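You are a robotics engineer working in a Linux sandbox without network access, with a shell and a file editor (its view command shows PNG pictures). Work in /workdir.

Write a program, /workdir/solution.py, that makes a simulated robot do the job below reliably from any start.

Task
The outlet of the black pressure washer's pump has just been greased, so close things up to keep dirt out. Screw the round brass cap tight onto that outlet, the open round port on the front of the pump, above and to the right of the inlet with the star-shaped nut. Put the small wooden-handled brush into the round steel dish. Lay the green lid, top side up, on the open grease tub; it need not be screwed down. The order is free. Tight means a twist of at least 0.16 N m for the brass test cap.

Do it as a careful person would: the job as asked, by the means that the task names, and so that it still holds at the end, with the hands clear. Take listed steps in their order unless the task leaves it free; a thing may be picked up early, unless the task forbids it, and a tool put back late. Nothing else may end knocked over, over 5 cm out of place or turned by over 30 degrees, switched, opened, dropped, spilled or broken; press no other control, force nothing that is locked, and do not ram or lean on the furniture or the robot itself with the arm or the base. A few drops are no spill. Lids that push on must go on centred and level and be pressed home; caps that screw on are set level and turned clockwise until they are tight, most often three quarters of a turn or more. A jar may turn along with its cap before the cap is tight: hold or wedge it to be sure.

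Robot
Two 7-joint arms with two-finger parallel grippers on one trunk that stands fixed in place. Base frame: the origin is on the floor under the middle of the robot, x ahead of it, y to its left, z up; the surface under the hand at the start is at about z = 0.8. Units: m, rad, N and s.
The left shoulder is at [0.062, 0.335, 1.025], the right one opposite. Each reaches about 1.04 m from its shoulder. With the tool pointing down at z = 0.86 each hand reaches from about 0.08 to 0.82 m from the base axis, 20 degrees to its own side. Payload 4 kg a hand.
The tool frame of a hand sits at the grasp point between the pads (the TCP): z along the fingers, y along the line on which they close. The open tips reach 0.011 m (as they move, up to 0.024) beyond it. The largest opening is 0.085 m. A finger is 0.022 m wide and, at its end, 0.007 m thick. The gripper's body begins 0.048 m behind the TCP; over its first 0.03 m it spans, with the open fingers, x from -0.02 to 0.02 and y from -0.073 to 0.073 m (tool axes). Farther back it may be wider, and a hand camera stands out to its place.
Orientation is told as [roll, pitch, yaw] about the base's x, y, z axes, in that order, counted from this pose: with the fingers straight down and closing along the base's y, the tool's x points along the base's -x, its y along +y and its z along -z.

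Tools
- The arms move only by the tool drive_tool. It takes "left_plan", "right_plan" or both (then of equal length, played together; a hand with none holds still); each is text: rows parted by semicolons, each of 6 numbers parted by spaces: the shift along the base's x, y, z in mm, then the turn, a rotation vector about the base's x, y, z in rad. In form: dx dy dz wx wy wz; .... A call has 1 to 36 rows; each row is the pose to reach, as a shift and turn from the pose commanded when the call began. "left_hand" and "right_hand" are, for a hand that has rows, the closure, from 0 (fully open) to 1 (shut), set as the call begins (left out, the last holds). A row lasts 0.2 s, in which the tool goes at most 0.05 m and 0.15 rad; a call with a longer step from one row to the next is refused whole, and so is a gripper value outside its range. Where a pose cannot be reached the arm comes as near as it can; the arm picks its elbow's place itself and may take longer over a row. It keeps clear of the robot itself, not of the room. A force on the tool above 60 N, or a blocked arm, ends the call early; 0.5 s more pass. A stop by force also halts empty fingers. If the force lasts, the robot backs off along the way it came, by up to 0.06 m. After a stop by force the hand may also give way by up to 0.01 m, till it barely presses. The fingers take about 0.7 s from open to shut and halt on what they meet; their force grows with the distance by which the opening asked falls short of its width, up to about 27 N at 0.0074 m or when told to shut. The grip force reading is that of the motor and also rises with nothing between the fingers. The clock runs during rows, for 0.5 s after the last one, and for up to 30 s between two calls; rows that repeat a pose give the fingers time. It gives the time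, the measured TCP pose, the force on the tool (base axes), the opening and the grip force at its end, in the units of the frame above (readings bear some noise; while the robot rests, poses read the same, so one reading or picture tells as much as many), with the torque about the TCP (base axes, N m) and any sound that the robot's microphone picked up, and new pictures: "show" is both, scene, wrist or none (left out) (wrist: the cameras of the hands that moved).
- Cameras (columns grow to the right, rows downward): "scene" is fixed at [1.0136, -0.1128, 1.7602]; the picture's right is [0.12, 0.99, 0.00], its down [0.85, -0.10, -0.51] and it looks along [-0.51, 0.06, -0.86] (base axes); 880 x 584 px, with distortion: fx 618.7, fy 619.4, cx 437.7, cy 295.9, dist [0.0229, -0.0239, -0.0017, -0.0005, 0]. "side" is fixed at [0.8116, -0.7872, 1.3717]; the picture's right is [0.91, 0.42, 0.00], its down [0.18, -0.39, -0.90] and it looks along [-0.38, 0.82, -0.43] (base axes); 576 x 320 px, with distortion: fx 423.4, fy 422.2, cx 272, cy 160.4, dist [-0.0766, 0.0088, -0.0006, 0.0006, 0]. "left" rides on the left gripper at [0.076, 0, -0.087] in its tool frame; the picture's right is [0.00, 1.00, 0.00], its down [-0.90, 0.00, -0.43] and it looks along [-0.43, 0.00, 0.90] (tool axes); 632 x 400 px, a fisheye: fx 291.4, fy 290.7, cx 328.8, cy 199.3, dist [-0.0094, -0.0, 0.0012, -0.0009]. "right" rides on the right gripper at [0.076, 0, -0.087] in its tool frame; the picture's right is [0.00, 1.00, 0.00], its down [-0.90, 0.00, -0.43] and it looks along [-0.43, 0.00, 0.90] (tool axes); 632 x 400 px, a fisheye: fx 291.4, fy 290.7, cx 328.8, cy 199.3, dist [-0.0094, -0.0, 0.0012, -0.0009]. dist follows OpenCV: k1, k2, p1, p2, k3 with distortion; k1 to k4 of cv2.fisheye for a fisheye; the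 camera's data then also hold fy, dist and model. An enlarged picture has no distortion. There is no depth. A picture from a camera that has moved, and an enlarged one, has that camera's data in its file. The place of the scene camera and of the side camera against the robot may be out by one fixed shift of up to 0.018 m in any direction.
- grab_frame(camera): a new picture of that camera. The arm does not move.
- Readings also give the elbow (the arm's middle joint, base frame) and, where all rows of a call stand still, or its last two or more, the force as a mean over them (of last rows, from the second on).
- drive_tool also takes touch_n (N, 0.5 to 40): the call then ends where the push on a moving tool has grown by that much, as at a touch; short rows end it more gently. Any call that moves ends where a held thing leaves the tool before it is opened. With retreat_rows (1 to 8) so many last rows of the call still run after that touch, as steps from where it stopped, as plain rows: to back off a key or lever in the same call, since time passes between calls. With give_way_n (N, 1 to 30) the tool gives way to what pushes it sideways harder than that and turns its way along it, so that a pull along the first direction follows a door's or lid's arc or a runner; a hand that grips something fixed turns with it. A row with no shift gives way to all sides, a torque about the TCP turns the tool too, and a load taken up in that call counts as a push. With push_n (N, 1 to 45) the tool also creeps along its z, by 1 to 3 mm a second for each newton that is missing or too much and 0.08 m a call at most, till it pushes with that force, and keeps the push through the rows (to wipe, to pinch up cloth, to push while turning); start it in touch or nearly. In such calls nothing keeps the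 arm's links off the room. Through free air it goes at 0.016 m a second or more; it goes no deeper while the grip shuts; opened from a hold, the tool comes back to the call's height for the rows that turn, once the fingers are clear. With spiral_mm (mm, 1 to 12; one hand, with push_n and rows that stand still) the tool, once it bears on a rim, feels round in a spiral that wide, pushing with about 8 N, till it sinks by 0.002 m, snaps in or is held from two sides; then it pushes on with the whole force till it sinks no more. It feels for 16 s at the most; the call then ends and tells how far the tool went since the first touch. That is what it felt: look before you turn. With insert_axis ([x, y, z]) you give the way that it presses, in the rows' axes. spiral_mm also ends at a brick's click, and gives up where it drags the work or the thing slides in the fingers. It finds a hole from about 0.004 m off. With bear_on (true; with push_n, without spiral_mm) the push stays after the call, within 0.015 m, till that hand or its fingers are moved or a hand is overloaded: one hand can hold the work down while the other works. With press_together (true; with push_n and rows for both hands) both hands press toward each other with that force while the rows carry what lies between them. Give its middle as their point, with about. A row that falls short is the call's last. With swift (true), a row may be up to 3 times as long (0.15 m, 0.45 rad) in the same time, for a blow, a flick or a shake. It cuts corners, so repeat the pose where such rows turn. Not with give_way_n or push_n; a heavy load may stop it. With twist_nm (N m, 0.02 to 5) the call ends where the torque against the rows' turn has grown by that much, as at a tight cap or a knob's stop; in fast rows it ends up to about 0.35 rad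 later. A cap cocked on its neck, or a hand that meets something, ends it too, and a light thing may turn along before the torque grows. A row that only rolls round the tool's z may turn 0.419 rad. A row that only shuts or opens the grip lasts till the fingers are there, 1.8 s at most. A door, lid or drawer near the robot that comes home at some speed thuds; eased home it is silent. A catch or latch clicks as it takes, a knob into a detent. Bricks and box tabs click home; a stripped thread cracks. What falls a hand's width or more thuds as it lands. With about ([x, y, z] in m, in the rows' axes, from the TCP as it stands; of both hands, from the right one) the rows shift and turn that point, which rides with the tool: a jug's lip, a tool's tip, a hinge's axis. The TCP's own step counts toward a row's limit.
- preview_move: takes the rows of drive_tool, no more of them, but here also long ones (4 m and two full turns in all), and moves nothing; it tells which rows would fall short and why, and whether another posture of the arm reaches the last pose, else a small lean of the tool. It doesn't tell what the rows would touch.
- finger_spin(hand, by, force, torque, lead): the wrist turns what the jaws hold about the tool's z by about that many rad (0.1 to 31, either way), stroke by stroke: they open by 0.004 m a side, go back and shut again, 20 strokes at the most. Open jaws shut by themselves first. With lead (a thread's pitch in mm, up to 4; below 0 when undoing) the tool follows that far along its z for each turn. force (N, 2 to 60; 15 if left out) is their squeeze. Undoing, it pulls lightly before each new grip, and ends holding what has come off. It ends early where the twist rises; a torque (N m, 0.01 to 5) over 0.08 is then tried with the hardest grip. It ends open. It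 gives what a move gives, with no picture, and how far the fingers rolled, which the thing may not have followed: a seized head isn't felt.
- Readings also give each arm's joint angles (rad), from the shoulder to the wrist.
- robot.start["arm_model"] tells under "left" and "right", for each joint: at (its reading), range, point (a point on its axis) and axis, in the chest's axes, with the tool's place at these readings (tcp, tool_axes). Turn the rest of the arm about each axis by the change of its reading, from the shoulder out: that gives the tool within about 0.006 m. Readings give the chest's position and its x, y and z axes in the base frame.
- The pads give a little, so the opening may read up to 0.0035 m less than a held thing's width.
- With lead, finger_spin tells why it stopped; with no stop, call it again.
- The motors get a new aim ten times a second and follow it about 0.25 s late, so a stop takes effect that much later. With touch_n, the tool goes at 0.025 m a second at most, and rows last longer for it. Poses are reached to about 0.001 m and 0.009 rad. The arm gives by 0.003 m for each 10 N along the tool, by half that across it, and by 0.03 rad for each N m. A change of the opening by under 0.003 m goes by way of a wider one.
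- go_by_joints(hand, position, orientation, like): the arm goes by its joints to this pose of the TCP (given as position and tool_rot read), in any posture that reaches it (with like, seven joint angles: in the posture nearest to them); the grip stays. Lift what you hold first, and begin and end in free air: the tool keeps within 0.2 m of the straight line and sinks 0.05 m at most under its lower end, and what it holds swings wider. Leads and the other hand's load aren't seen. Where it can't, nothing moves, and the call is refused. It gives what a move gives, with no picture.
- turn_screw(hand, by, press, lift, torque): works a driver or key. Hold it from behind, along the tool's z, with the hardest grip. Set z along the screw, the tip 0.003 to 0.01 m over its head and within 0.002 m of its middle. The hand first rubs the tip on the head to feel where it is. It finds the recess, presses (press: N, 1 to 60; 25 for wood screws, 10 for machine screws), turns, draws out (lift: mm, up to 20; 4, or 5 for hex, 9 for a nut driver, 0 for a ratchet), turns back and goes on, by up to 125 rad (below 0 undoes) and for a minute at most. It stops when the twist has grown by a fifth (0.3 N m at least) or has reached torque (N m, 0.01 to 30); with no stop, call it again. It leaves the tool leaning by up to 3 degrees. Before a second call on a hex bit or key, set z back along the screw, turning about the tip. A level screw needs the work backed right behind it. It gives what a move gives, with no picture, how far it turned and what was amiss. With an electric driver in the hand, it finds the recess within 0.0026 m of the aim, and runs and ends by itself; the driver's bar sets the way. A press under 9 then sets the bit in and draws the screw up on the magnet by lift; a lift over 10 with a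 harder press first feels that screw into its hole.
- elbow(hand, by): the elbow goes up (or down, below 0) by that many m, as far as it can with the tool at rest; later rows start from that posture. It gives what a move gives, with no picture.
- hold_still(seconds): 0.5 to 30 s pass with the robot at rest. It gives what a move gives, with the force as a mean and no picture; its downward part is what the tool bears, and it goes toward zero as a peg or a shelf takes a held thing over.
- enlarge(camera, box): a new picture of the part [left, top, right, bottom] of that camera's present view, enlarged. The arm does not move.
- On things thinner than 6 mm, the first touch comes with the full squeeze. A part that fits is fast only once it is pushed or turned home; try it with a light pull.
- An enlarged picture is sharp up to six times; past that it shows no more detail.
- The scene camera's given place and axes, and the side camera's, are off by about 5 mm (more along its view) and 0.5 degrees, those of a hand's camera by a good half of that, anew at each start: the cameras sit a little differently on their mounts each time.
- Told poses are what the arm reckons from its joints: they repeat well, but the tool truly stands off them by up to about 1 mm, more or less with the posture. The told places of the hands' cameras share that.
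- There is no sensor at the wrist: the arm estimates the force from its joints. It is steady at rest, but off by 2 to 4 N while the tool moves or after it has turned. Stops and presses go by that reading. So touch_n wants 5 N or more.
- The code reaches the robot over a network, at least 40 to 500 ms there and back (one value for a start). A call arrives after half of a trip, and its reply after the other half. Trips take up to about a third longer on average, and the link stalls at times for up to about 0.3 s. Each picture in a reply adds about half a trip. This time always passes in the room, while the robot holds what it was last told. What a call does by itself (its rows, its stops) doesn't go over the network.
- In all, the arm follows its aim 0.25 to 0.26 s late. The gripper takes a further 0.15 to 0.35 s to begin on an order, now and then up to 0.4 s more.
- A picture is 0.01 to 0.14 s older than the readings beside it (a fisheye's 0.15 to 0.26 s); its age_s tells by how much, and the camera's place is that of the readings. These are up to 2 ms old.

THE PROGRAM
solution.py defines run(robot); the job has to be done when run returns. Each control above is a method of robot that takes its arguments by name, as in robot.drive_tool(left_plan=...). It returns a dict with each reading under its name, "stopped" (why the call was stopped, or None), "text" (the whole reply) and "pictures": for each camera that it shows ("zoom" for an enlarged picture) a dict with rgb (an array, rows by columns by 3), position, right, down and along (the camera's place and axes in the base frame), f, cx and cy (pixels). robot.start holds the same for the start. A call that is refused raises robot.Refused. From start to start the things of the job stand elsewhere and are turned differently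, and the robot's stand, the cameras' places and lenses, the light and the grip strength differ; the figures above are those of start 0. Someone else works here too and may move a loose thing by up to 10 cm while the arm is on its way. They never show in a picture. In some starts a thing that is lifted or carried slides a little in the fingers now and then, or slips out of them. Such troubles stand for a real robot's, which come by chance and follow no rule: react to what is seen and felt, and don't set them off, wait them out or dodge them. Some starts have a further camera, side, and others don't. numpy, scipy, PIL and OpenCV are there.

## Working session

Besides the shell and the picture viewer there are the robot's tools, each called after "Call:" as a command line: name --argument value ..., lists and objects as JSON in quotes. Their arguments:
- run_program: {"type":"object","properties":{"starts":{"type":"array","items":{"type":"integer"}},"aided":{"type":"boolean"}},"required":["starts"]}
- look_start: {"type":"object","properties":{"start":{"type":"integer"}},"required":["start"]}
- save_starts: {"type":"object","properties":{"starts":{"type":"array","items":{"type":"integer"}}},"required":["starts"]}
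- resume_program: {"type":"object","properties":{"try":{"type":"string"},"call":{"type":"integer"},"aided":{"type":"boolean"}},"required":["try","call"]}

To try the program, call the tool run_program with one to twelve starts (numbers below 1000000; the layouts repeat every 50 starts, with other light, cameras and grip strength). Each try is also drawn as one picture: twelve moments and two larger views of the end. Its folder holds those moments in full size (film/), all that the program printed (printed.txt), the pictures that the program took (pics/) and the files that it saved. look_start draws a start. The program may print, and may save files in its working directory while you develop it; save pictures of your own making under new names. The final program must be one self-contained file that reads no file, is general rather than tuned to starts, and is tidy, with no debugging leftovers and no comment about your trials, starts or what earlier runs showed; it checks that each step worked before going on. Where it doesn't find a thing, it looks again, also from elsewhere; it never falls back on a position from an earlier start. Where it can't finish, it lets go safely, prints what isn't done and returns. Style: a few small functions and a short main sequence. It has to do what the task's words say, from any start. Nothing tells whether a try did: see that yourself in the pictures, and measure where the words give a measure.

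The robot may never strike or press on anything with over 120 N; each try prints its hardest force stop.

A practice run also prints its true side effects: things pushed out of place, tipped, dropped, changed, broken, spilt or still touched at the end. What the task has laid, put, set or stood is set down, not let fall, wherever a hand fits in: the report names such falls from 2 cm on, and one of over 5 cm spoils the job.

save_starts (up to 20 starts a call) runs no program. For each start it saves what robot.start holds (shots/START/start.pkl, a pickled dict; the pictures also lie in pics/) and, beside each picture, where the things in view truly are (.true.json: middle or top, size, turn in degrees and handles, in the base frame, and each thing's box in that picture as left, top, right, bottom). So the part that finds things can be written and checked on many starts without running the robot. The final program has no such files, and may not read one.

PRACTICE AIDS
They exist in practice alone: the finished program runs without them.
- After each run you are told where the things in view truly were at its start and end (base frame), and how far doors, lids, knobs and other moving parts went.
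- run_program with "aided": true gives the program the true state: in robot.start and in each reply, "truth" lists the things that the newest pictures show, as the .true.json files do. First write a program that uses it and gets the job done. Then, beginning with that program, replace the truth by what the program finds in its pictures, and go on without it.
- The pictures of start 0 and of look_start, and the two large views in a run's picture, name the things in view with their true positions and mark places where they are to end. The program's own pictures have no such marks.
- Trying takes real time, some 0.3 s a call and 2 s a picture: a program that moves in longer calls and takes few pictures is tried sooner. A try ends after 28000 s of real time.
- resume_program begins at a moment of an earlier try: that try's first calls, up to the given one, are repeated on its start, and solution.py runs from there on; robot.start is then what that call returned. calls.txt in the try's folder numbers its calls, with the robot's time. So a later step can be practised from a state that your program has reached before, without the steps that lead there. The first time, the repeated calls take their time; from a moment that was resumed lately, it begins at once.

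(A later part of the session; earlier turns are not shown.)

```bash
cd /workdir/dev; cat p3_job.py; cat spy.py; cat mk.sh; cat ed.py
```

```text
# ---- Finding things

YAWS = np.arange(24) * np.pi / 12
LEANS = (0.0, -0.44, 0.5)
# Further places to look from: of the left hand, of the right hand, and the lean of both.
LOOKOUTS = [([0.42, 0.25, 1.05], [0.42, -0.1, 1.05], 0.0), ([0.45, 0.4, 1.0], [0.45, -0.2, 1.0], -0.5)]


def easiest(arm, poses, extra=lambda p, R: 0.0):
    """Of some tool poses (p, R), the one of least cost."""
    costs = [cost if np.isinf(cost := arm.strain(*pose)) else cost + extra(*pose) for pose in poses]
    if np.isinf(min(costs)):
        raise Setback(f"the {arm.side} hand has no room at {poses[0][0].round(2)}")
    return poses[np.argmin(costs)]


def close_ups(arm, name, point, count):
    """Pictures of a point on the bench from different sides, and the tool's axes at each."""
    half, pictures, sides = SHAPES[name].view, [], []
    attitudes = [attitude(yaw, lean) for yaw in YAWS for lean in LEANS]
    poses = [(point - R[:, 2] * max(half - 0.01, BENCH + 0.09 - point[2]), R) for R in attitudes]
    for _ in range(count):
        p, R = easiest(arm, poses, lambda p, R: sum(max(0, R[:, 0] @ old[:, 0] - 0.1) for old in sides))
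        arm.travel(p, R, closure=0)
        pictures.append(arm.look(point, half))
        sides.append(arm.R)
    return pictures, sides


class Workshop:
    """The arms, and what has been seen so far."""

    def __init__(self, robot):
        self.robot = robot
        self.arms = self.left, self.right = Arm(robot, "left"), Arm(robot, "right")
        self.whites = {camera: white_point(pic["rgb"]) for camera, pic in robot.start["pictures"].items()}
        pictures = [analysed(pic, self.whites[camera]) for camera, pic in robot.start["pictures"].items()]
        self.places = {name: next(likely_places(pictures, name)) for name in ("lid", "tub", "dish", "brush", "cap")}
        self.outlet, self.close_ups, self.tight = None, [], False

    def use(self, arm):
        """Get the other arm out of this one's way."""
        (self.left if arm is self.right else self.right).park()
        return arm

    def fixed_views(self):
        return [analysed(self.robot.grab_frame(camera=camera)["pictures"][camera], white)
                for camera, white in self.whites.items() if camera not in ("left", "right")]

    def guesses(self, name):
        """Places to look for a thing: where it was last, then what all cameras suggest, then views from elsewhere."""
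        if name in self.places:
            yield self.places[name]
        for arm in self.arms:
            arm.park()
        fixed = self.fixed_views()
        yield from likely_places(fixed + [arm.look() for arm in self.arms], name)
        for *places, lean in LOOKOUTS:
            pictures = list(fixed)
            for arm, place in zip(self.arms, np.array(places)):
                self.use(arm).travel(place, attitude(arm.bearing(place) + 0.6 * arm.sign, lean))
                pictures.append(arm.look())
            yield from likely_places(pictures, name)

    def find(self, name, favourite):
        """A thing's pose, and the arm that measured it: the favourite, unless the thing is too far for it."""
        for place in self.guesses(name):
            arm = min(self.arms, key=lambda arm: distance(arm.shoulder, place))
            arm = favourite if distance(favourite.shoulder[:2], place[:2]) < 0.69 else arm
            seeds = resting(name, place)
            with suppress(Setback):
                self.close_ups, _ = close_ups(self.use(arm), name, seeds[0][0], 2)
                pose = fit(self.close_ups, name, seeds, [0.025, 0.025, 0.008], 0.2 * (len(seeds) > 1))
                if pose.score > SEEN:
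                    self.places[name] = pose.centre
                    return pose, arm
        self.places.pop(name, None)
        raise Setback(f"the {name} was not found")

    def calibrate(self, arm, name):
        """Find how far a camera sits off its told place, by seeing a round thing from three sides."""
        for place in self.guesses(name):
            seed = resting(name, place)[0]
            with suppress(Setback):
                pictures, sides = close_ups(self.use(arm), name, seed[0], 3)
                poses = [fit([pic], name, [seed], [0.03, 0.03, 0.015]) for pic in pictures]
                model = np.vstack([np.c_[R, X, Y] for R in sides])
                offsets = np.concatenate([pose.centre - seed[0] for pose in poses])
                solution = np.linalg.lstsq(model, offsets, rcond=None)[0]
                if min(pose.score for pose in poses) > SEEN and abs(model @ solution - offsets).max() < 0.003:
                    arm.camera_shift += solution[:3]
                    self.places[name] = seed[0] + [*solution[3:], 0]
                    return
        raise Setback(f"the {name} was not found")

    def find_washer(self):
        """Place the washer and its outlet roughly, by the dial of its gauge."""
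        arm, pictures = self.use(self.right), []
        arm.park()
        for y in (-0.15, 0.0, -0.08, 0.1):
            arm.travel(np.array([0.45, y, 1.1]), attitude(-0.1, -1.05))
            pictures.append(arm.look())
            for place in likely_places(pictures, "gauge", (0.62, 1.05), (-0.35, 0.3)) if pictures[1:] else []:
                gauge = fit(pictures, "gauge", resting("gauge", place), [0.03, 0.02, 0.004])
                if gauge.score > 2 * SEEN:
                    self.outlet = gauge.centre + GAUGE_TO_OUTLET
                    self.left.washer = self.right.washer = self.outlet + WASHER
                    return arm.park()
        raise Setback("the pump was not found")

    def clear_spot(self, arm):
        """A bare place on the bench before the washer, which both arms reach."""
        cells = bench_grid(self.outlet[0] + [-0.45, -0.1], (-0.35, 0.35), 0.005)
        pictures = self.fixed_views() + [other.look() for other in self.arms if other is not arm]
        busy = ndimage.gaussian_filter(np.mean([clutter(pic, cells) for pic in pictures], 0), 10)
        busy += sum(np.linalg.norm((cells - place)[..., :2], axis=-1) < 0.13
                    for name, place in self.places.items() if name in ("tub", "dish"))
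        busy += 0.2 * np.linalg.norm(cells - arm.p, axis=-1)
        allowed = (abs(cells[..., 0] - self.outlet[0] + 0.27) < 0.08) & (abs(cells[..., 1]) < 0.16)
        return cells[allowed][busy[allowed].argmin()]


# ---- Picking up and setting down

# closure: of the fingers before the grasp; depth: of the thing's middle beyond the TCP; tips: reach of the
# shut fingers beyond the TCP; radius, half: of the thing as a cylinder; slope: of its axis from upright, at rest.
Grip = namedtuple("Grip", "closure depth tips radius half slope")
GRIPS = dict(lid=Grip(0.0, 0.0125, 0.016, 0.036, 0.0055, 0.0),
             cap=Grip(0.42, 0.018, 0.0237, 0.015, 0.0095, 0.0),
             brush=Grip(0.68, 0.0215, 0.0237, 0.0045, 0.07, np.pi / 2))
TIPPING = (-0.44, 0.87)  # the leans that keep the hand and its camera off the bench
CARRY = BENCH + 0.085


def lean_for(axis, slope=0.0):
    """The lean of the tool at which an axis, given in the tool's frame, slopes that much from upright."""
    upright = np.arctan2(axis[0], -axis[2])
    return upright - np.sign(upright) * slope


def grasp_cost(shop, name, pose, p, R):
    """Prefer grasps with bare bench under the fingers, from which the thing can be set the right way up."""
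    grip = GRIPS[name]
    inner = 0.0425 * (1 - grip.closure)
    x, y, z = np.mgrid[-0.014:0.015:0.007, inner:inner + 0.017:0.004, -0.02:0.021:0.02].reshape(3, -1)
    fingers = p + np.array([np.c_[x, y, z], np.c_[x, -y, z]]) @ R.T
    blocked = np.min([clutter(pic, fingers, SHAPES[name].colour) for pic in shop.close_ups], 0).mean()
    axis = pose.axis @ R
    best = attitude(0, np.clip(lean_for(axis, grip.slope), *TIPPING)) @ axis
    return 12 * blocked + abs(np.arccos(np.clip(best[2], -1, 1)) - grip.slope)


def pick(shop, arm, name, pose):
    """Take a thing from above, after a last look whether it is still there, and lift it."""
    grip, yaws, poses = GRIPS[name], YAWS, []
    if abs(pose.axis[2]) < 0.95:
        yaws = np.arctan2(pose.axis[1], pose.axis[0]) + np.arange(0, 2 * np.pi, np.pi / (2 if name == "cap" else 1))
    for R in (attitude(yaw, lean) for yaw in yaws for lean in LEANS):
        p = pose.centre - grip.depth * R[:, 2]
        p[2] = max(p[2], BENCH + 0.002 - grip.tips * R[2, 2] + 0.011 * abs(R[2, 0]))
        poses.append((p, R))
    p, R = easiest(arm, poses, lambda p, R: grasp_cost(shop, name, pose, p, R))
    shop.use(arm).travel(np.r_[p[:2], max(CARRY, p[2] + 0.04)], R, closure=grip.closure)
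    if arm.feel(p):
        raise Setback(f"the fingers touched something on their way to the {name}")
    now = fit([arm.look(pose.centre, SHAPES[name].view)], name, [pose[:2]], [0.005, 0.005, 0.001])
    if now.score < SEEN or distance(now.centre, pose.centre) > 0.006:
        raise Setback(f"the {name} has been moved")
    arm.set_fingers(1)
    if arm.width < grip.radius:
        raise Setback(f"the fingers missed the {name}")
    arm.load, arm.load_width = name, arm.width
    arm.held = Pose((pose.centre - arm.p) @ arm.R * [1, 0, 1], pose.axis @ arm.R, pose.score)
    del shop.places[name]
    arm.move(np.r_[p[:2], max(CARRY, p[2] + 0.04)], step=0.02)


def askew(arm):
    return abs(np.arccos(np.clip(-arm.held.axis[2], -1, 1)) - GRIPS[arm.load].slope) > 0.25


def look_at_load(arm):
    """Measure where the held thing sits in the fingers now."""
    pic = arm.in_tool(arm.look(arm.p + arm.R @ arm.held.centre, 0.8 * SHAPES[arm.load].view))
    seeds = [(arm.held.centre + slide * Z, arm.held.axis * [1, 0, 1]) for slide in np.arange(-0.04, 0.011, 0.005)]
    held = fit([pic], arm.load, seeds, [0.005, 0.002, 0.003], [0.15, 0, 0.15])
    if held.score < SEEN:
        raise Setback(f"the {arm.load} is not seen in the fingers")
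    arm.held = held
    if askew(arm):
        raise Setback(f"the {arm.load} sits askew in the fingers")


def pose_for(arm, centre, lean):
    """The easiest tool pose of that lean that brings the held thing's middle to a point."""
    attitudes = [attitude(yaw, lean) for yaw in YAWS]
    poses = [(centre - R @ arm.held.centre, R) for R in attitudes]
    return easiest(arm, poses, lambda p, R: 0.1 * distance(R, arm.R))


def release(shop, arm):
    shop.places[arm.load] = arm.p + arm.R @ arm.held.centre
    closure, arm.load = GRIPS[arm.load].closure, None
    arm.set_fingers(closure)


def put(shop, arm, p, R, height):
    """From that height above a tool pose, lower the held thing until it bears, let go and lift the hand."""
    arm.travel(p + height * Z, R)
    arm.lower(p)
    release(shop, arm)
    arm.move(arm.p + 0.06 * Z)


def set_down(shop, arm):
    """Set the held thing on a bare part of the bench, tipped toward the right way up."""
    grip = GRIPS[arm.load]
    lean = np.clip(lean_for(arm.held.axis, grip.slope), *TIPPING)
    up = abs((attitude(0, lean) @ arm.held.axis)[2])
    height = grip.half * up + grip.radius * np.sqrt(max(0, 1 - up * up))
    put(shop, arm, *pose_for(arm, shop.clear_spot(arm) + height * Z, lean), 0.06)


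def fetch(shop, name, pose, finder, owner):
    """Get a thing into its owner's hand, fit for use. False if it first had to be set down elsewhere."""
    pick(shop, finder, name, pose)
    if finder is owner and not askew(owner):
        return True
    set_down(shop, finder)
    return False


# ---- The chores. Each gives True if it finds its work done; otherwise it takes the work a stage further.

LID_SEAT = BENCH + 0.0385  # height of the lid's middle when its skirt is down over the tub's rim


def measure_below(shop, arm, name):
    """With a thing in the hand, go beside its destination and measure that once more."""
    place = shop.places.pop(name)
    attitudes = [attitude(yaw) for yaw in YAWS]
    poses = [(np.r_[place[:2], CARRY] - 0.065 * R[:, 0], R) for R in attitudes]
    arm.travel(*easiest(arm, poses, lambda p, R: 0.1 * distance(R, arm.R) + 2 * distance(p, arm.p)))
    pose = fit([arm.look(place, SHAPES[name].view)], name, resting(name, place), [0.02, 0.02, 0.002])
    if pose.score < SEEN:
        raise Setback(f"the {name} has been moved")
    shop.places[name] = pose.centre
    return pose.centre


def cover_tub(shop):
    lid, finder = shop.find("lid", shop.left)
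    if abs(lid.centre[2] - LID_SEAT) < 0.003 and lid.axis[2] > 0.997:
        return True
    if "tub" not in shop.places:
        shop.find("tub", shop.left)
    elif fetch(shop, "lid", lid, finder, shop.left):
        seat = np.r_[measure_below(shop, finder, "tub")[:2], LID_SEAT]
        look_at_load(finder)
        R = attitude(finder.yaw, lean_for(finder.held.axis))
        put(shop, finder, seat - R @ finder.held.centre, R, 0.02)
    return False


def stow_brush(shop):
    brush, finder = shop.find("brush", shop.right)
    middle = brush.centre + 0.021 * brush.axis
    if BENCH + 0.01 < middle[2] < BENCH + 0.04:
        dish = fit(shop.close_ups, "dish", resting("dish", middle), [0.03, 0.03, 0.002])
        if dish.score > SEEN and distance(dish.centre[:2], middle[:2]) < 0.025:
            return True
    if "dish" not in shop.places:
        shop.find("dish", shop.right)
    elif fetch(shop, "brush", brush, finder, shop.right):
        seat = np.r_[measure_below(shop, finder, "dish")[:2], BENCH + 0.029]
        R = attitude(finder.yaw, lean_for(finder.held.axis, np.radians(103)))
        put(shop, finder, seat - R @ (finder.held.centre + 0.03 * finder.held.axis), R, 0.04)
    return False


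def look_at_outlet(shop):
    """The pose of the cap if it sits on the outlet; otherwise None, and the outlet is measured."""
    arm = shop.use(shop.right)
    for offset in ([-0.05, 0, 0], [-0.08, 0.02, 0], [-0.06, -0.02, -0.02]):
        arm.travel(shop.outlet + offset, FACING, closure=0)
        pictures = [arm.look(shop.outlet, 0.04)]
        cap, outlet = (fit(pictures, name, [(shop.outlet, -X)], 0.015) for name in ("cap", "outlet"))
        if cap.score > SEEN:
            return cap
        if outlet.score > SEEN:
            shop.outlet, shop.tight = outlet.centre, False
            return None
    raise Setback("the outlet was not found")


def start_thread(shop, arm):
    """Set the held cap on the outlet and turn it until it withstands a light pull."""
    arm.travel(shop.outlet - 0.046 * X, FACING)
    for _ in range(3):
        look_at_load(arm)
        R = attitude(0, lean_for(arm.held.axis) - np.pi / 2)
        arm.move(shop.outlet - 0.014 * X - R @ arm.held.centre, R, step=0.01)
        arm.drive(push_n=10, spiral_mm=4, insert_axis=X.tolist())
        arm.drive(turn=2 * X, push_n=10, about=(arm.R @ arm.held.centre).tolist())
        if arm.feel(arm.p - 0.012 * X, force=18):
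            release(shop, arm)
            arm.move(arm.p - 0.04 * X)
            return
        arm.move(arm.p - 0.015 * X)
        arm.move(shop.outlet - 0.046 * X, FACING)
    raise Setback("the cap did not take the thread")


def tighten(shop, arm, cap):
    arm.set_fingers(GRIPS["cap"].closure)
    arm.move(np.r_[cap.centre[0] - GRIPS["cap"].depth, shop.outlet[1:]], FACING, step=0.01)
    for _ in range(3):
        arm.lift_elbow()
        stopped = arm.read(shop.robot.finger_spin(hand=arm.side, by=20, force=15, torque=0.3, lead=1.5))
        if stopped:
            shop.tight = "torque" in stopped
            break
    arm.move(arm.p - 0.04 * X, closure=GRIPS["cap"].closure)


def cap_outlet(shop):
    arm, cap = shop.right, look_at_outlet(shop)
    if cap and shop.tight and cap.centre[0] > shop.outlet[0]:
        return True
    if cap:
        tighten(shop, arm, cap)
    elif fetch(shop, "cap", *shop.find("cap", arm), arm):
        start_thread(shop, arm)
    return False


# ---- Main sequence

def recover(shop):
    """Set down what is still held, and lift the hands off their work."""
    for arm in shop.arms:
        with suppress(Setback, shop.robot.Refused):
            if arm.load:
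                set_down(shop, arm)
        if not arm.load and distance(arm.p, arm.home) > 0.01:
            arm.drive(-0.05 * arm.R[:, 2])
            arm.park()


def persist(shop, chore):
    """Work at a chore until it is seen to be done, or the attempts are used up."""
    for _ in range(10):
        try:
            if chore(shop):
                return True
        except (Setback, shop.robot.Refused) as setback:
            print(f"{chore.__name__}: {setback}")
            recover(shop)
    return False


def get_ready(shop):
    if shop.outlet is None:
        shop.find_washer()
    for arm, name in (shop.right, "dish"), (shop.left, "lid"):
        if not arm.camera_shift.any():
            shop.calibrate(arm, name)
    return True


def run(robot):
    shop = Workshop(robot)
    done = dict.fromkeys([cover_tub, stow_brush, cap_outlet], False)
    if persist(shop, get_ready):
        for chore in [*done, *done]:
            done[chore] = persist(shop, chore)
    for arm in shop.arms:
        arm.park()
    undone = [chore.__name__ for chore in done if not done[chore]]
    print(f"Not done: {', '.join(undone)}" if undone else "All done.")

# ---------------------------------------------------------------- dev only
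import pickle, time, sys
NAMES={'lid of the grease tub':'lid','tub of silicone grease':'tub','steel parts dish':'dish','small grease brush':'brush','brass test cap':'cap','pressure washer':'washer'}
LOG=[]
def note(*a): LOG.append('%3d '%(SPY.n-1)+' '.join(str(x) for x in a))
class Spy:
    def __init__(s,robot):
        s._r=robot; s.start=robot.start; s.Refused=robot.Refused; s.log=[]; s.T={}; s.tag=''; s.n=0; s.hook=None; s._note('start',{},robot.start)
    def _note(s,name,kw,r):
        t={NAMES[x['name']]:x for x in r.get('truth',[]) if x['name'] in NAMES}
        s.T.update(t); f=sys._getframe(2); st=[]
        while f and f.f_code.co_name!='run': st.append(f.f_code.co_name); f=f.f_back
        s.tag='/'.join(x for x in st[::-1] if x not in('persist','drive','g','<listcomp>'))
        s.log.append(dict(n=s.n,call=name,tag=s.tag,kw={k:v for k,v in kw.items() if 'plan' not in k},truth=t,pics=list(r.get('pictures') or {}),**{k:v for k,v in r.items() if k not in('pictures','truth','arm_model')}))
        for c,p in (r.get('pictures') or {}).items(): p['id']=(s.n,c)
        s.n+=1
        if 'leant' in r.get('text',''): LOG.append('%3d LEANT %s'%(s.n-1,[l for l in r['text'].split('\n') if 'leant' in l]))
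        if name=='elbow': LOG.append('%3d ELBOW %s'%(s.n-1,s.tag))
        if r.get('stopped'): LOG.append('%3d stop %s: %s'%(s.n-1,s.tag,r['stopped'][:110]))
    def __getattr__(s,name):
        f=getattr(s._r,name)
        def g(**kw):
            r=f(**kw); s._note(name,kw,r)
            return s.hook(name,kw,r) if s.hook else r
        return g
    def at(s,name):
        if name in('outlet','gauge'): return s.at('washer')+[-.074,.1235,.036]-(GAUGE_TO_OUTLET if name=='gauge' else 0)
        return np.array(s.T[name]['centre'])+[0,0,dict(tub=.02,dish=.021).get(name,0)]
_fit=fit; FITS=[]
def fit(pictures,name,seeds,reach,tilt=0.0):
    p=_fit(pictures,name,seeds,reach,tilt); fr=sys._getframe(1); who=fr.f_code.co_name; P,R=0*Z,np.eye(3)
    if who=='look_at_load': P,R=fr.f_locals['arm'].p,fr.f_locals['arm'].R
    c,ax=P+R@p.centre,R@p.axis
    try: tr=SPY.at(name); e=np.round((c+(0.0207*ax if name=='brush' else 0)-tr)*1000,1).tolist(); t=SPY.T.get(name,{}).get('tilt')
    except KeyError: tr=e=t=None
    FITS.append(dict(n=SPY.n-1,who=who,name=name,seeds=seeds,reach=reach,tilt=tilt,P=P,R=R,truth=tr,T=SPY.T.get(name),pose=tuple(p),pics=[{k:v for k,v in q.items() if np.ndim(v)<2} for q in pictures]))
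    note('fit',who,name,'%.2f'%p.score,c.round(4).tolist(),'tilt %.1f'%np.degrees(np.arccos(np.clip(ax[2],-1,1))),'| err',e,'true tilt',t)
    return p
_print=print
def print(*a): note('PRINT',*a); _print(*a)
_run=run
def run(robot):
    global SPY
    SPY=Spy(robot); SPY.hook=globals().get('HOOK')
    try: _run(SPY)
    finally:
        pickle.dump(SPY.log,open('log.pkl','wb')); pickle.dump(FITS,open('fits.pkl','wb')); open('notes.txt','w').write('\n'.join(LOG)+'\n')
#!/bin/sh
# mk.sh [extra dev files]: builds solution.py
cd /workdir/dev; cat p1_vision.py p2_arm.py p3_job.py "$@" > ../solution.py; python -m pyflakes ../solution.py 2>/dev/null; python -m py_compile ../solution.py
def sub(f,a,b):
    f='/workdir/dev/'+f; s=open(f).read(); assert s.count(a)==1,(f,a,s.count(a)); open(f,'w').write(s.replace(a,b))
V,A,J='p1_vision.py','p2_arm.py','p3_job.py'
```

```bash
cd /workdir; ls runs | tail -8; cat runs/019_start7/notes.txt | cut -c1-190 | head -90; cat dev/lg.py
```

```text
016_start3
017_start22
017_start3
018_start3
019_start22
019_start3
019_start33
019_start7
  8 fit find_washer gauge 0.78 [0.854, 0.0056, 1.0324] tilt 90.0 | err [3.0, 3.6, 0.4] true tilt None
 16 fit calibrate dish 0.82 [0.4546, -0.3167, 0.8406] tilt 0.0 | err [2.6, -0.7, -1.4] true tilt 0
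 16 fit calibrate dish 0.74 [0.4527, -0.3183, 0.8423] tilt 0.0 | err [0.7, -2.3, 0.3] true tilt 0
 16 fit calibrate dish 0.78 [0.455, -0.3147, 0.8397] tilt 0.0 | err [3.0, 1.3, -2.3] true tilt 0
 24 fit calibrate lid 0.87 [0.5455, 0.2347, 0.806] tilt 0.0 | err [-0.5, -3.3, 1.0] true tilt 0
 24 fit calibrate lid 0.82 [0.5485, 0.2355, 0.806] tilt 0.0 | err [2.5, -2.5, 1.0] true tilt 0
 24 fit calibrate lid 0.88 [0.5443, 0.2368, 0.806] tilt 0.0 | err [-1.7, -1.2, 1.0] true tilt 0
 28 fit find lid 0.75 [0.5465, 0.2365, 0.8054] tilt 0.2 | err [0.5, -1.5, 0.4] true tilt 0
 31 fit pick lid 0.01 [0.5512, 0.2286, 0.8085] tilt 0.2 | err [40.2, -60.4, 3.5] true tilt 0
 31 PRINT cover_tub: the lid has been moved
 38 fit find lid 0.78 [0.5114, 0.2874, 0.8063] tilt 0.5 | err [0.4, -1.6, 1.3] true tilt 0
 41 fit pick lid 0.81 [0.5114, 0.288, 0.8054] tilt 0.5 | err [0.4, -1.0, 0.4] true tilt 0
 46 fit measure_below tub 0.94 [0.3822, 0.0712, 0.8408] tilt 0.0 | err [0.2, -1.8, 0.8] true tilt 0
 47 fit look_at_load lid 0.78 [0.3836, 0.1446, 0.8717] tilt 0.3 | err [0.6, -1.4, -0.3] true tilt 0
 49 stop cover_tub/put/lower/feel: stopped in row 10 (left hand): the force on the tool changed by as much as was asked; the commanded pose now l
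 50 stop cover_tub/put/lower/feel: stopped in row 3 (left hand): the force on the tool changed by as much as was asked; the commanded pose now li
 57 fit find lid 0.72 [0.3824, 0.0701, 0.8417] tilt 6.6 | err [0.4, -1.9, -0.3] true tilt 7
 60 fit pick lid 0.83 [0.3831, 0.0705, 0.8423] tilt 6.6 | err [1.1, -1.5, 0.3] true tilt 7
 68 stop cover_tub/fetch/set_down/put/lower/feel: stopped in row 32 (left hand): the force on the tool changed by as much as was asked; the commanded pose now l
 75 fit find lid 0.81 [0.6086, -0.0611, 0.8052] tilt 0.8 | err [-0.4, -1.1, 0.2] true tilt 0
 78 fit pick lid 0.85 [0.6089, -0.061, 0.8058] tilt 0.8 | err [-0.1, -1.0, 0.8] true tilt 0
 83 fit measure_below tub 0.88 [0.3822, 0.0695, 0.8411] tilt 0.0 | err [0.2, -1.5, 1.1] true tilt 0
 84 fit look_at_load lid 0.84 [0.4286, 0.1177, 0.8712] tilt 0.4 | err [0.6, -1.3, -0.8] true tilt 0
 86 stop cover_tub/put/lower/feel: stopped in row 10 (left hand): the force on the tool changed by as much as was asked; the commanded pose now l
 87 stop cover_tub/put/lower/feel: stopped in row 4 (left hand): the force on the tool changed by as much as was asked; the commanded pose now li
 94 fit find lid 0.72 [0.3818, 0.0699, 0.8388] tilt 0.8 | err [-0.2, -1.1, -0.2] true tilt 0
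100 fit find brush 0.79 [0.6343, -0.2052, 0.8069] tilt 89.7 | err [1.3, 0.2, 3.0] true tilt 23
103 fit pick brush 0.74 [0.6337, -0.2049, 0.8083] tilt 89.7 | err [0.7, 0.6, 4.4] true tilt 23
108 fit measure_below dish 0.74 [0.4525, -0.3146, 0.8422] tilt 0.0 | err [0.5, 1.4, 0.2] true tilt 0
110 stop stow_brush/put/lower/feel: stopped in row 21 (right hand): the force on the tool changed by as much as was asked; the commanded pose now 
117 fit find brush 0.70 [0.4526, -0.3441, 0.8387] tilt 101.2 | err [0.9, 0.2, 1.7] true tilt 24
117 fit stow_brush dish 0.64 [0.4532, -0.3159, 0.8442] tilt 0.0 | err [1.2, 0.1, 2.2] true tilt 0
120 fit <genexpr> cap 0.02 [0.8556, -0.0536, 0.9901] tilt 90.0 | err [335.6, 16.4, 181.1] true tilt 0
120 fit <genexpr> outlet 0.67 [0.7978, -0.0525, 0.9647] tilt 90.0 | err [-2.2, -1.0, -0.3] true tilt None
126 fit find cap 0.46 [0.5214, -0.0698, 0.8123] tilt 10.7 | err [1.4, 0.2, 3.3] true tilt 0
129 fit pick cap 0.35 [0.5181, -0.0789, 0.8038] tilt 10.7 | err [-1.9, -8.9, -5.2] true tilt 0
129 PRINT cap_outlet: the cap has been moved
135 fit <genexpr> cap 0.02 [0.857, -0.0521, 0.9902] tilt 90.0 | err [337.0, 17.9, 181.2] true tilt 0
135 fit <genexpr> outlet 0.65 [0.798, -0.0525, 0.9651] tilt 90.0 | err [-2.0, -1.0, 0.1] true tilt None
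141 fit find cap 0.45 [0.5211, -0.0704, 0.8111] tilt 11.8 | err [1.1, -0.4, 2.1] true tilt 0
144 fit pick cap 0.41 [0.5169, -0.0775, 0.8045] tilt 11.8 | err [-3.1, -7.5, -4.5] true tilt 0
144 PRINT cap_outlet: the cap has been moved
150 fit <genexpr> cap 0.02 [0.8738, -0.0536, 1.0037] tilt 90.0 | err [353.8, 16.4, 194.7] true tilt 0
150 fit <genexpr> outlet 0.67 [0.7977, -0.0527, 0.9649] tilt 90.0 | err [-2.3, -1.2, -0.1] true tilt None
156 fit find cap 0.49 [0.5217, -0.0692, 0.8129] tilt 6.9 | err [1.7, 0.8, 3.9] true tilt 0
159 fit pick cap 0.41 [0.5188, -0.0729, 0.8093] tilt 6.9 | err [-1.2, -2.9, 0.3] true tilt 0
163 stop cap_outlet/start_thread/travel/skirt/move: stopped in row 9 (right hand): the held thing left the tool; the commanded pose is now the measured one
163 PRINT cap_outlet: the cap slipped out of the fingers
169 fit <genexpr> cap 0.02 [0.8575, -0.0518, 0.9908] tilt 90.0 | err [365.5, 175.2, 175.8] true tilt 90
169 fit <genexpr> outlet 0.68 [0.7978, -0.0526, 0.9648] tilt 90.0 | err [-2.2, -1.1, -0.2] true tilt None
181 fit find cap 0.34 [0.4932, -0.2306, 0.8117] tilt 39.5 | err [1.2, -3.6, -3.3] true tilt 90
184 fit pick cap 0.19 [0.4907, -0.24, 0.8059] tilt 39.5 | err [-1.3, -13.0, -9.1] true tilt 90
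184 PRINT cap_outlet: the cap has been moved
190 fit <genexpr> cap 0.02 [0.8733, -0.0536, 1.0031] tilt 90.0 | err [381.3, 173.4, 188.1] true tilt 90
190 fit <genexpr> outlet 0.65 [0.7981, -0.0524, 0.9651] tilt 90.0 | err [-1.9, -0.9, 0.1] true tilt None
196 fit find cap 0.27 [0.492, -0.2311, 0.8086] tilt 64.2 | err [-0.0, -4.1, -6.4] true tilt 90
199 fit pick cap 0.12 [0.4876, -0.2338, 0.8084] tilt 64.2 | err [-4.4, -6.8, -6.6] true tilt 90
199 PRINT cap_outlet: the cap has been moved
205 fit <genexpr> cap 0.02 [0.8573, -0.052, 0.9905] tilt 90.0 | err [365.3, 175.0, 175.5] true tilt 90
205 fit <genexpr> outlet 0.65 [0.7974, -0.0524, 0.9648] tilt 90.0 | err [-2.6, -0.9, -0.2] true tilt None
211 fit find cap 0.29 [0.4934, -0.2317, 0.8088] tilt 37.3 | err [1.4, -4.7, -6.2] true tilt 90
214 fit pick cap 0.22 [0.4898, -0.2373, 0.8062] tilt 37.3 | err [-2.2, -10.3, -8.8] true tilt 90
214 PRINT cap_outlet: the cap has been moved
220 fit <genexpr> cap 0.02 [0.8584, -0.0524, 0.9906] tilt 90.0 | err [366.4, 174.6, 175.6] true tilt 90
220 fit <genexpr> outlet 0.66 [0.7977, -0.0526, 0.9647] tilt 90.0 | err [-2.3, -1.1, -0.3] true tilt None
226 fit find cap 0.27 [0.492, -0.2311, 0.8084] tilt 118.0 | err [-0.0, -4.1, -6.6] true tilt 90
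229 fit pick cap 0.13 [0.4885, -0.2339, 0.8083] tilt 118.0 | err [-3.5, -6.9, -6.7] true tilt 90
229 PRINT cap_outlet: the cap has been moved
235 fit <genexpr> cap 0.02 [0.8729, -0.0538, 1.0032] tilt 90.0 | err [380.9, 173.2, 188.2] true tilt 90
235 fit <genexpr> outlet 0.64 [0.798, -0.0524, 0.9652] tilt 90.0 | err [-2.0, -0.9, 0.2] true tilt None
241 fit find cap 0.30 [0.4934, -0.2325, 0.8061] tilt 34.0 | err [1.4, -5.5, -8.9] true tilt 90
244 fit pick cap 0.18 [0.4915, -0.2442, 0.8028] tilt 34.0 | err [-0.5, -17.2, -12.2] true tilt 90
244 PRINT cap_outlet: the cap has been moved
250 fit <genexpr> cap 0.02 [0.8721, -0.0539, 1.0023] tilt 90.0 | err [380.1, 173.1, 187.3] true tilt 90
250 fit <genexpr> outlet 0.64 [0.7978, -0.0524, 0.9647] tilt 90.0 | err [-2.2, -0.9, -0.3] true tilt None
256 fit find cap 0.29 [0.4932, -0.2316, 0.8089] tilt 39.4 | err [1.2, -4.6, -6.1] true tilt 90
259 fit pick cap 0.21 [0.4896, -0.2374, 0.8056] tilt 39.4 | err [-2.4, -10.4, -9.4] true tilt 90
259 PRINT cap_outlet: the cap has been moved
265 fit <genexpr> cap 0.02 [0.8746, -0.054, 1.0044] tilt 90.0 | err [382.6, 173.0, 189.4] true tilt 90
265 fit <genexpr> outlet 0.65 [0.7994, -0.0525, 0.9654] tilt 90.0 | err [-0.6, -1.0, 0.4] true tilt None
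271 fit find cap 0.29 [0.4934, -0.2314, 0.8094] tilt 38.4 | err [1.4, -4.4, -5.6] true tilt 90
274 fit pick cap 0.19 [0.4929, -0.2295, 0.8143] tilt 38.4 | err [0.9, -2.5, -0.7] true tilt 90
274 PRINT cap_outlet: the cap has been moved
281 fit find lid 0.72 [0.3819, 0.0698, 0.8392] tilt 1.3 | err [-0.1, -1.2, 0.2] true tilt 0
287 fit find brush 0.71 [0.4523, -0.3436, 0.8388] tilt 102.0 | err [0.4, 0.6, 1.5] true tilt 24
287 fit stow_brush dish 0.65 [0.4538, -0.3159, 0.8433] tilt 0.0 | err [1.8, 0.1, 1.3] true tilt 0
290 fit <genexpr> cap 0.02 [0.8573, -0.0524, 0.9904] tilt 90.0 | err [365.3, 174.6, 175.4] true tilt 90
290 fit <genexpr> outlet 0.64 [0.7972, -0.0527, 0.9645] tilt 90.0 | err [-2.8, -1.2, -0.5] true tilt None
296 fit find cap 0.29 [0.4932, -0.2316, 0.8094] tilt 38.0 | err [1.2, -4.6, -5.6] true tilt 90
299 fit pick cap 0.20 [0.4899, -0.2355, 0.8076] tilt 38.0 | err [-2.1, -8.5, -7.4] true tilt 90
import pickle,sys,numpy as np
from scipy.spatial.transform import Rotation as Rot
L=pickle.load(open(sys.argv[1]+'/log.pkl','rb')); name=sys.argv[2]; side=sys.argv[3]
a,b=(int(sys.argv[4]),int(sys.argv[5])) if len(sys.argv)>4 else (0,10000)
for e in L[a:b]:
    if side+'_position' not in e: print(e['n'],e['call'],e['tag']); continue
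    p=np.array(e[side+'_position']); R=Rot.from_euler('xyz',e[side+'_tool_rot']).as_matrix()@np.diag([-1,1,-1])
    t=e['truth'].get(name)
    snd=[l for l in e.get('text','').split('\n') if 'sound' in l or 'heard' in l]
    print(e['n'],e['call'][:7],e['tag'],'t',e['time_s'],np.round(p,3),'w',e[side+'_gripper_width'],'g',e[side+'_grip_force'],t and (t['centre'],t['yaw'],t['tilt'],np.round(R.T@(t['centre']-p)*1000,1).tolist()),(e.get('stopped') or '')[:60],*snd)
```

```bash
cd /workdir; cat runs/019_start33/notes.txt | cut -c1-190 | head -120
```

```text
  8 fit find_washer gauge 0.82 [0.8111, 0.0529, 1.0316] tilt 90.0 | err [10.1, -0.1, -0.4] true tilt None
 16 fit calibrate dish 0.84 [0.4041, -0.3916, 0.8326] tilt 0.0 | err [0.1, -3.6, -9.4] true tilt 0
 16 fit calibrate dish 0.81 [0.4016, -0.388, 0.8338] tilt 0.0 | err [-2.4, -0.0, -8.2] true tilt 0
 16 fit calibrate dish 0.77 [0.4065, -0.389, 0.8344] tilt 0.0 | err [2.5, -1.0, -7.6] true tilt 0
 24 fit calibrate lid 0.91 [0.4513, 0.1325, 0.8039] tilt 0.0 | err [-1.7, -1.5, -1.1] true tilt 0
 24 fit calibrate lid 0.83 [0.4548, 0.1309, 0.8039] tilt 0.0 | err [1.8, -3.1, -1.1] true tilt 0
 24 fit calibrate lid 0.88 [0.4523, 0.135, 0.8037] tilt 0.0 | err [-0.7, 1.0, -1.3] true tilt 0
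 28 fit find lid 0.81 [0.4538, 0.1332, 0.8054] tilt 0.5 | err [0.8, -0.8, 0.4] true tilt 0
 31 fit pick lid 0.82 [0.4542, 0.1331, 0.8053] tilt 0.5 | err [1.2, -0.9, 0.3] true tilt 0
 36 fit measure_below tub 0.94 [0.6767, 0.1035, 0.8406] tilt 0.0 | err [0.7, -1.5, 0.6] true tilt 0
 37 fit look_at_load lid 0.81 [0.6937, 0.1782, 0.8718] tilt 0.5 | err [0.7, -0.8, -0.2] true tilt 0
 39 stop cover_tub/put/lower/feel: stopped in row 11 (left hand): the force on the tool changed by as much as was asked; the commanded pose now l
 40 stop cover_tub/put/lower/feel: stopped in row 7 (left hand): the force on the tool changed by as much as was asked; the commanded pose now li
 47 fit find lid 0.76 [0.6761, 0.104, 0.8386] tilt 0.8 | err [1.1, -1.0, -0.4] true tilt 0
 53 fit find brush 0.80 [0.5838, -0.1559, 0.8081] tilt 89.8 | err [0.8, -0.5, 4.1] true tilt 23
 56 fit pick brush 0.74 [0.5829, -0.157, 0.8086] tilt 89.8 | err [-0.1, -1.6, 4.7] true tilt 23
 64 stop stow_brush/fetch/set_down/put/lower/feel: stopped in row 29 (right hand): the force on the tool changed by as much as was asked; the commanded pose now 
 71 fit find brush 0.81 [0.4115, -0.1398, 0.8069] tilt 91.3 | err [1.3, -0.1, 2.4] true tilt 23
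 74 fit pick brush 0.77 [0.4109, -0.1395, 0.8082] tilt 91.3 | err [0.7, 0.2, 3.7] true tilt 23
 76 PRINT stow_brush: the fingers missed the brush
 83 fit find brush 0.80 [0.4322, -0.1398, 0.807] tilt 91.1 | err [1.5, -0.1, 2.6] true tilt 67
 86 fit pick brush 0.74 [0.4313, -0.1393, 0.8084] tilt 91.1 | err [0.6, 0.4, 4.0] true tilt 67
 88 PRINT stow_brush: the fingers missed the brush
 95 fit find brush 0.79 [0.4319, -0.1399, 0.8072] tilt 91.5 | err [0.4, -0.2, 2.7] true tilt 79
 98 fit pick brush 0.78 [0.4315, -0.1394, 0.8079] tilt 91.5 | err [-0.0, 0.2, 3.4] true tilt 79
100 PRINT stow_brush: the fingers missed the brush
107 fit find brush 0.78 [0.4329, -0.1398, 0.8072] tilt 91.6 | err [0.5, -0.2, 2.6] true tilt 79
110 fit pick brush 0.76 [0.4327, -0.1394, 0.8085] tilt 91.6 | err [0.3, 0.3, 4.0] true tilt 79
112 PRINT stow_brush: the fingers missed the brush
119 fit find brush 0.81 [0.4363, -0.1399, 0.8073] tilt 91.4 | err [1.2, -0.3, 2.8] true tilt 67
122 fit pick brush 0.76 [0.4356, -0.1396, 0.8082] tilt 91.4 | err [0.6, 0.1, 3.7] true tilt 67
124 PRINT stow_brush: the fingers missed the brush
131 fit find brush 0.81 [0.4414, -0.1402, 0.8073] tilt 91.4 | err [0.8, -0.6, 2.8] true tilt 23
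134 fit pick brush 0.74 [0.4405, -0.1393, 0.8083] tilt 91.4 | err [-0.1, 0.4, 3.8] true tilt 23
136 PRINT stow_brush: the fingers missed the brush
143 fit find brush 0.81 [0.4451, -0.14, 0.8072] tilt 91.8 | err [0.8, -0.4, 2.6] true tilt 23
146 fit pick brush 0.77 [0.4445, -0.1397, 0.8076] tilt 91.8 | err [0.2, -0.0, 2.9] true tilt 23
148 PRINT stow_brush: the fingers missed the brush
155 fit find brush 0.81 [0.4478, -0.1403, 0.8068] tilt 91.8 | err [0.8, -0.7, 2.2] true tilt 67
158 fit pick brush 0.79 [0.4472, -0.1401, 0.8078] tilt 91.8 | err [0.3, -0.5, 3.1] true tilt 67
160 PRINT stow_brush: the fingers missed the brush
161 stop recover: stopped in row 3 (right hand): the held thing left the tool; the commanded pose is now the measured one
167 fit find brush 0.80 [0.4494, -0.1404, 0.8069] tilt 91.8 | err [0.7, -0.9, 2.3] true tilt 67
170 fit pick brush 0.78 [0.4491, -0.1397, 0.8083] tilt 91.8 | err [0.4, -0.2, 3.7] true tilt 67
172 PRINT stow_brush: the fingers missed the brush
173 stop recover: stopped in row 3 (right hand): the held thing left the tool; the commanded pose is now the measured one
178 fit <genexpr> cap 0.02 [0.779, -0.003, 0.9731] tilt 90.0 | err [309.0, 17.0, 164.1] true tilt 0
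178 fit <genexpr> outlet 0.74 [0.7471, -0.0004, 0.9646] tilt 90.0 | err [-2.9, 0.1, -0.4] true tilt None
184 fit find cap 0.59 [0.4706, -0.0202, 0.8122] tilt 2.4 | err [0.6, -0.2, 3.2] true tilt 0
187 fit pick cap 0.55 [0.4704, -0.0194, 0.8127] tilt 2.4 | err [0.4, 0.6, 3.7] true tilt 0
193 fit look_at_load cap 0.40 [0.732, -0.0001, 0.9768] tilt 87.5 | err [10.0, 0.9, 11.8] true tilt 90
195 stop cap_outlet/start_thread: stopped in row 3 (right hand): it sank and bears again, or is held from two sides; the commanded pose is now t
200 fit look_at_load cap 0.36 [0.721, -0.0003, 0.9688] tilt 87.5 | err [2.0, 0.7, 3.8] true tilt 137
207 fit look_at_load cap 0.24 [0.7171, -0.0008, 0.9677] tilt 90.1 | err [-1.9, 0.2, 1.7] true tilt 157
207 PRINT cap_outlet: the cap is not seen in the fingers
214 stop recover/set_down/put/lower/feel: stopped in row 30 (right hand): the force on the tool changed by as much as was asked; the commanded pose now 
215 stop recover/set_down/put/lower/feel: stopped in row 4 (right hand): the force on the tool changed by as much as was asked; the commanded pose now l
224 fit <genexpr> cap 0.03 [0.8132, -0.0005, 0.9937] tilt 90.0 | err [302.2, -162.5, 178.7] true tilt 90
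224 fit <genexpr> outlet 0.73 [0.7468, -0.0005, 0.9648] tilt 90.0 | err [-3.2, -0.0, -0.2] true tilt None
230 fit find cap 0.46 [0.5122, 0.1619, 0.8174] tilt 89.9 | err [1.2, -0.1, 2.4] true tilt 90
233 fit pick cap 0.62 [0.5117, 0.1619, 0.8177] tilt 89.9 | err [0.7, -0.1, 2.7] true tilt 90
241 stop cap_outlet/fetch/set_down/put/lower/feel: stopped in row 31 (right hand): the force on the tool changed by as much as was asked; the commanded pose now 
247 fit <genexpr> cap 0.03 [0.8098, -0.0007, 0.9917] tilt 90.0 | err [280.8, -144.7, 182.7] true tilt 0
247 fit <genexpr> outlet 0.72 [0.7471, -0.0005, 0.9647] tilt 90.0 | err [-2.9, 0.0, -0.3] true tilt None
253 fit find cap 0.63 [0.5303, 0.1432, 0.8123] tilt 1.5 | err [1.3, -0.8, 3.3] true tilt 0
256 fit pick cap 0.45 [0.5297, 0.1441, 0.8131] tilt 1.5 | err [0.7, 0.1, 4.1] true tilt 0
262 fit look_at_load cap 0.42 [0.7298, -0.0005, 0.9746] tilt 79.9 | err [7.8, 0.5, 10.6] true tilt 90
269 fit look_at_load cap 0.39 [0.7261, -0.0006, 0.972] tilt 85.4 | err [4.1, 1.4, 7.0] true tilt 116
276 fit look_at_load cap 0.39 [0.7248, -0.0, 0.9719] tilt 85.8 | err [3.8, 1.0, 6.9] true tilt 121
282 PRINT cap_outlet: the cap did not take the thread
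289 stop recover/set_down/put/lower/feel: stopped in row 31 (right hand): the force on the tool changed by as much as was asked; the commanded pose now 
298 fit <genexpr> cap 0.02 [0.8102, -0.0012, 0.9916] tilt 90.0 | err [293.2, -156.2, 182.6] true tilt 0
298 fit <genexpr> outlet 0.70 [0.7468, -0.0007, 0.9646] tilt 90.0 | err [-3.2, -0.2, -0.4] true tilt None
304 fit find cap 0.60 [0.5181, 0.1547, 0.8124] tilt 1.8 | err [1.1, -0.3, 3.4] true tilt 0
307 fit pick cap 0.43 [0.5179, 0.1549, 0.8126] tilt 1.8 | err [0.9, -0.1, 3.6] true tilt 0
313 fit look_at_load cap 0.40 [0.7323, -0.0009, 0.9766] tilt 87.3 | err [9.3, 1.1, 11.6] true tilt 90
320 fit look_at_load cap 0.42 [0.7355, -0.0004, 0.9821] tilt 72.5 | err [14.5, 1.6, 18.1] true tilt 94
320 PRINT cap_outlet: the cap sits askew in the fingers
327 stop recover/set_down/put/lower/feel: stopped in row 33 (right hand): the force on the tool changed by as much as was asked; the commanded pose now 
336 fit <genexpr> cap 0.02 [0.8108, -0.0003, 0.9916] tilt 90.0 | err [310.8, -164.3, 182.6] true tilt 0
336 fit <genexpr> outlet 0.70 [0.7474, -0.0004, 0.9648] tilt 90.0 | err [-2.6, 0.1, -0.2] true tilt None
342 fit find cap 0.58 [0.5008, 0.1639, 0.8122] tilt 3.3 | err [0.8, -0.1, 3.2] true tilt 0
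344 ELBOW cap_outlet/fetch/pick/travel/lift_elbow
346 fit pick cap 0.50 [0.5016, 0.1633, 0.8104] tilt 3.3 | err [1.6, -0.7, 1.4] true tilt 0
354 ELBOW cap_outlet/fetch/set_down/put/travel/lift_elbow
355 stop cap_outlet/fetch/set_down/put/lower/feel: stopped in row 30 (right hand): the force on the tool changed by as much as was asked; the commanded pose now 
361 ELBOW cap_outlet/look_at_outlet/travel/lift_elbow
362 fit <genexpr> cap 0.03 [0.8082, -0.0002, 0.9915] tilt 90.0 | err [296.2, -155.2, 182.5] true tilt 0
362 fit <genexpr> outlet 0.71 [0.7468, -0.0006, 0.9651] tilt 90.0 | err [-3.2, -0.1, 0.1] true tilt None
366 ELBOW cap_outlet/find/close_ups/travel/lift_elbow
369 fit find cap 0.43 [0.5128, 0.1544, 0.8117] tilt 13.3 | err [0.8, -0.6, 2.7] true tilt 0
372 fit pick cap 0.35 [0.5105, 0.147, 0.8044] tilt 13.3 | err [-1.5, -8.0, -4.6] true tilt 0
372 PRINT cap_outlet: the cap has been moved
378 fit <genexpr> cap 0.03 [0.8104, -0.0006, 0.9917] tilt 90.0 | err [298.4, -155.6, 182.7] true tilt 0
378 fit <genexpr> outlet 0.72 [0.7473, -0.0004, 0.9649] tilt 90.0 | err [-2.7, 0.1, -0.1] true tilt None
384 fit find cap 0.44 [0.5133, 0.156, 0.8143] tilt 19.3 | err [1.3, 1.0, 5.3] true tilt 0
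387 fit pick cap 0.27 [0.5111, 0.1517, 0.8091] tilt 19.3 | err [-0.9, -3.3, 0.1] true tilt 0
387 PRINT cap_outlet: the cap has been moved
393 fit <genexpr> cap 0.02 [0.7777, -0.0028, 0.9721] tilt 90.0 | err [265.7, -157.8, 163.1] true tilt 0
393 fit <genexpr> outlet 0.72 [0.7471, -0.0005, 0.9648] tilt 90.0 | err [-2.9, -0.0, -0.2] true tilt None
399 fit find cap 0.59 [0.5131, 0.1553, 0.8123] tilt 1.3 | err [1.1, 0.3, 3.3] true tilt 0
402 fit pick cap 0.61 [0.5134, 0.1553, 0.8117] tilt 1.3 | err [1.4, 0.3, 2.7] true tilt 0
408 fit look_at_load cap 0.41 [0.7323, -0.0001, 0.9762] tilt 78.9 | err [9.3, 0.9, 12.2] true tilt 90
415 fit look_at_load cap 0.29 [0.7295, -0.0003, 0.9763] tilt 75.0 | err [7.5, 0.7, 11.3] true tilt 104
415 PRINT cap_outlet: the cap sits askew in the fingers
422 stop recover/set_down/put/lower/feel: stopped in row 31 (right hand): the force on the tool changed by as much as was asked; the commanded pose now 
431 fit <genexpr> cap 0.02 [0.8099, 0.0001, 0.9915] tilt 90.0 | err [299.9, -158.9, 182.5] true tilt 0
431 fit <genexpr> outlet 0.71 [0.747, -0.0004, 0.9646] tilt 90.0 | err [-3.0, 0.1, -0.4] true tilt None
437 fit find cap 0.60 [0.5111, 0.1587, 0.8123] tilt 1.5 | err [1.1, -0.3, 3.3] true tilt 0
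440 fit pick cap 0.70 [0.5113, 0.1587, 0.8121] tilt 1.5 | err [1.3, -0.3, 3.1] true tilt 0
446 fit look_at_load cap 0.42 [0.7307, 0.0006, 0.9754] tilt 79.2 | err [8.7, 0.6, 11.4] true tilt 90
448 stop cap_outlet/start_thread: stopped in row 3 (right hand): it sank and bears again, or is held from two sides; the commanded pose is now t
453 fit look_at_load cap 0.26 [0.7179, 0.0, 0.9617] tilt 78.8 | err [-0.1, 1.0, -3.3] true tilt 148
460 fit look_at_load cap 0.32 [0.7179, -0.0004, 0.9679] tilt 95.6 | err [-0.1, 0.6, 3.9] true tilt 149
466 PRINT cap_outlet: the cap did not take the thread
473 stop recover/set_down/put/lower/feel: stopped in row 29 (right hand): the force on the tool changed by as much as was asked; the commanded pose now 
474 stop recover/set_down/put/lower/feel: stopped in row 4 (right hand): the force on the tool changed by as much as was asked; the commanded pose now l
483 fit <genexpr> cap 0.02 [0.7785, -0.0029, 0.972] tilt 90.0 | err [268.5, -167.9, 157.0] true tilt 90
483 fit <genexpr> outlet 0.72 [0.7472, -0.0006, 0.9649] tilt 90.0 | err [-2.8, -0.1, -0.1] true tilt None
489 fit find cap 0.34 [0.5118, 0.1628, 0.8152] tilt 12.7 | err [1.8, -2.2, 0.2] true tilt 90
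```

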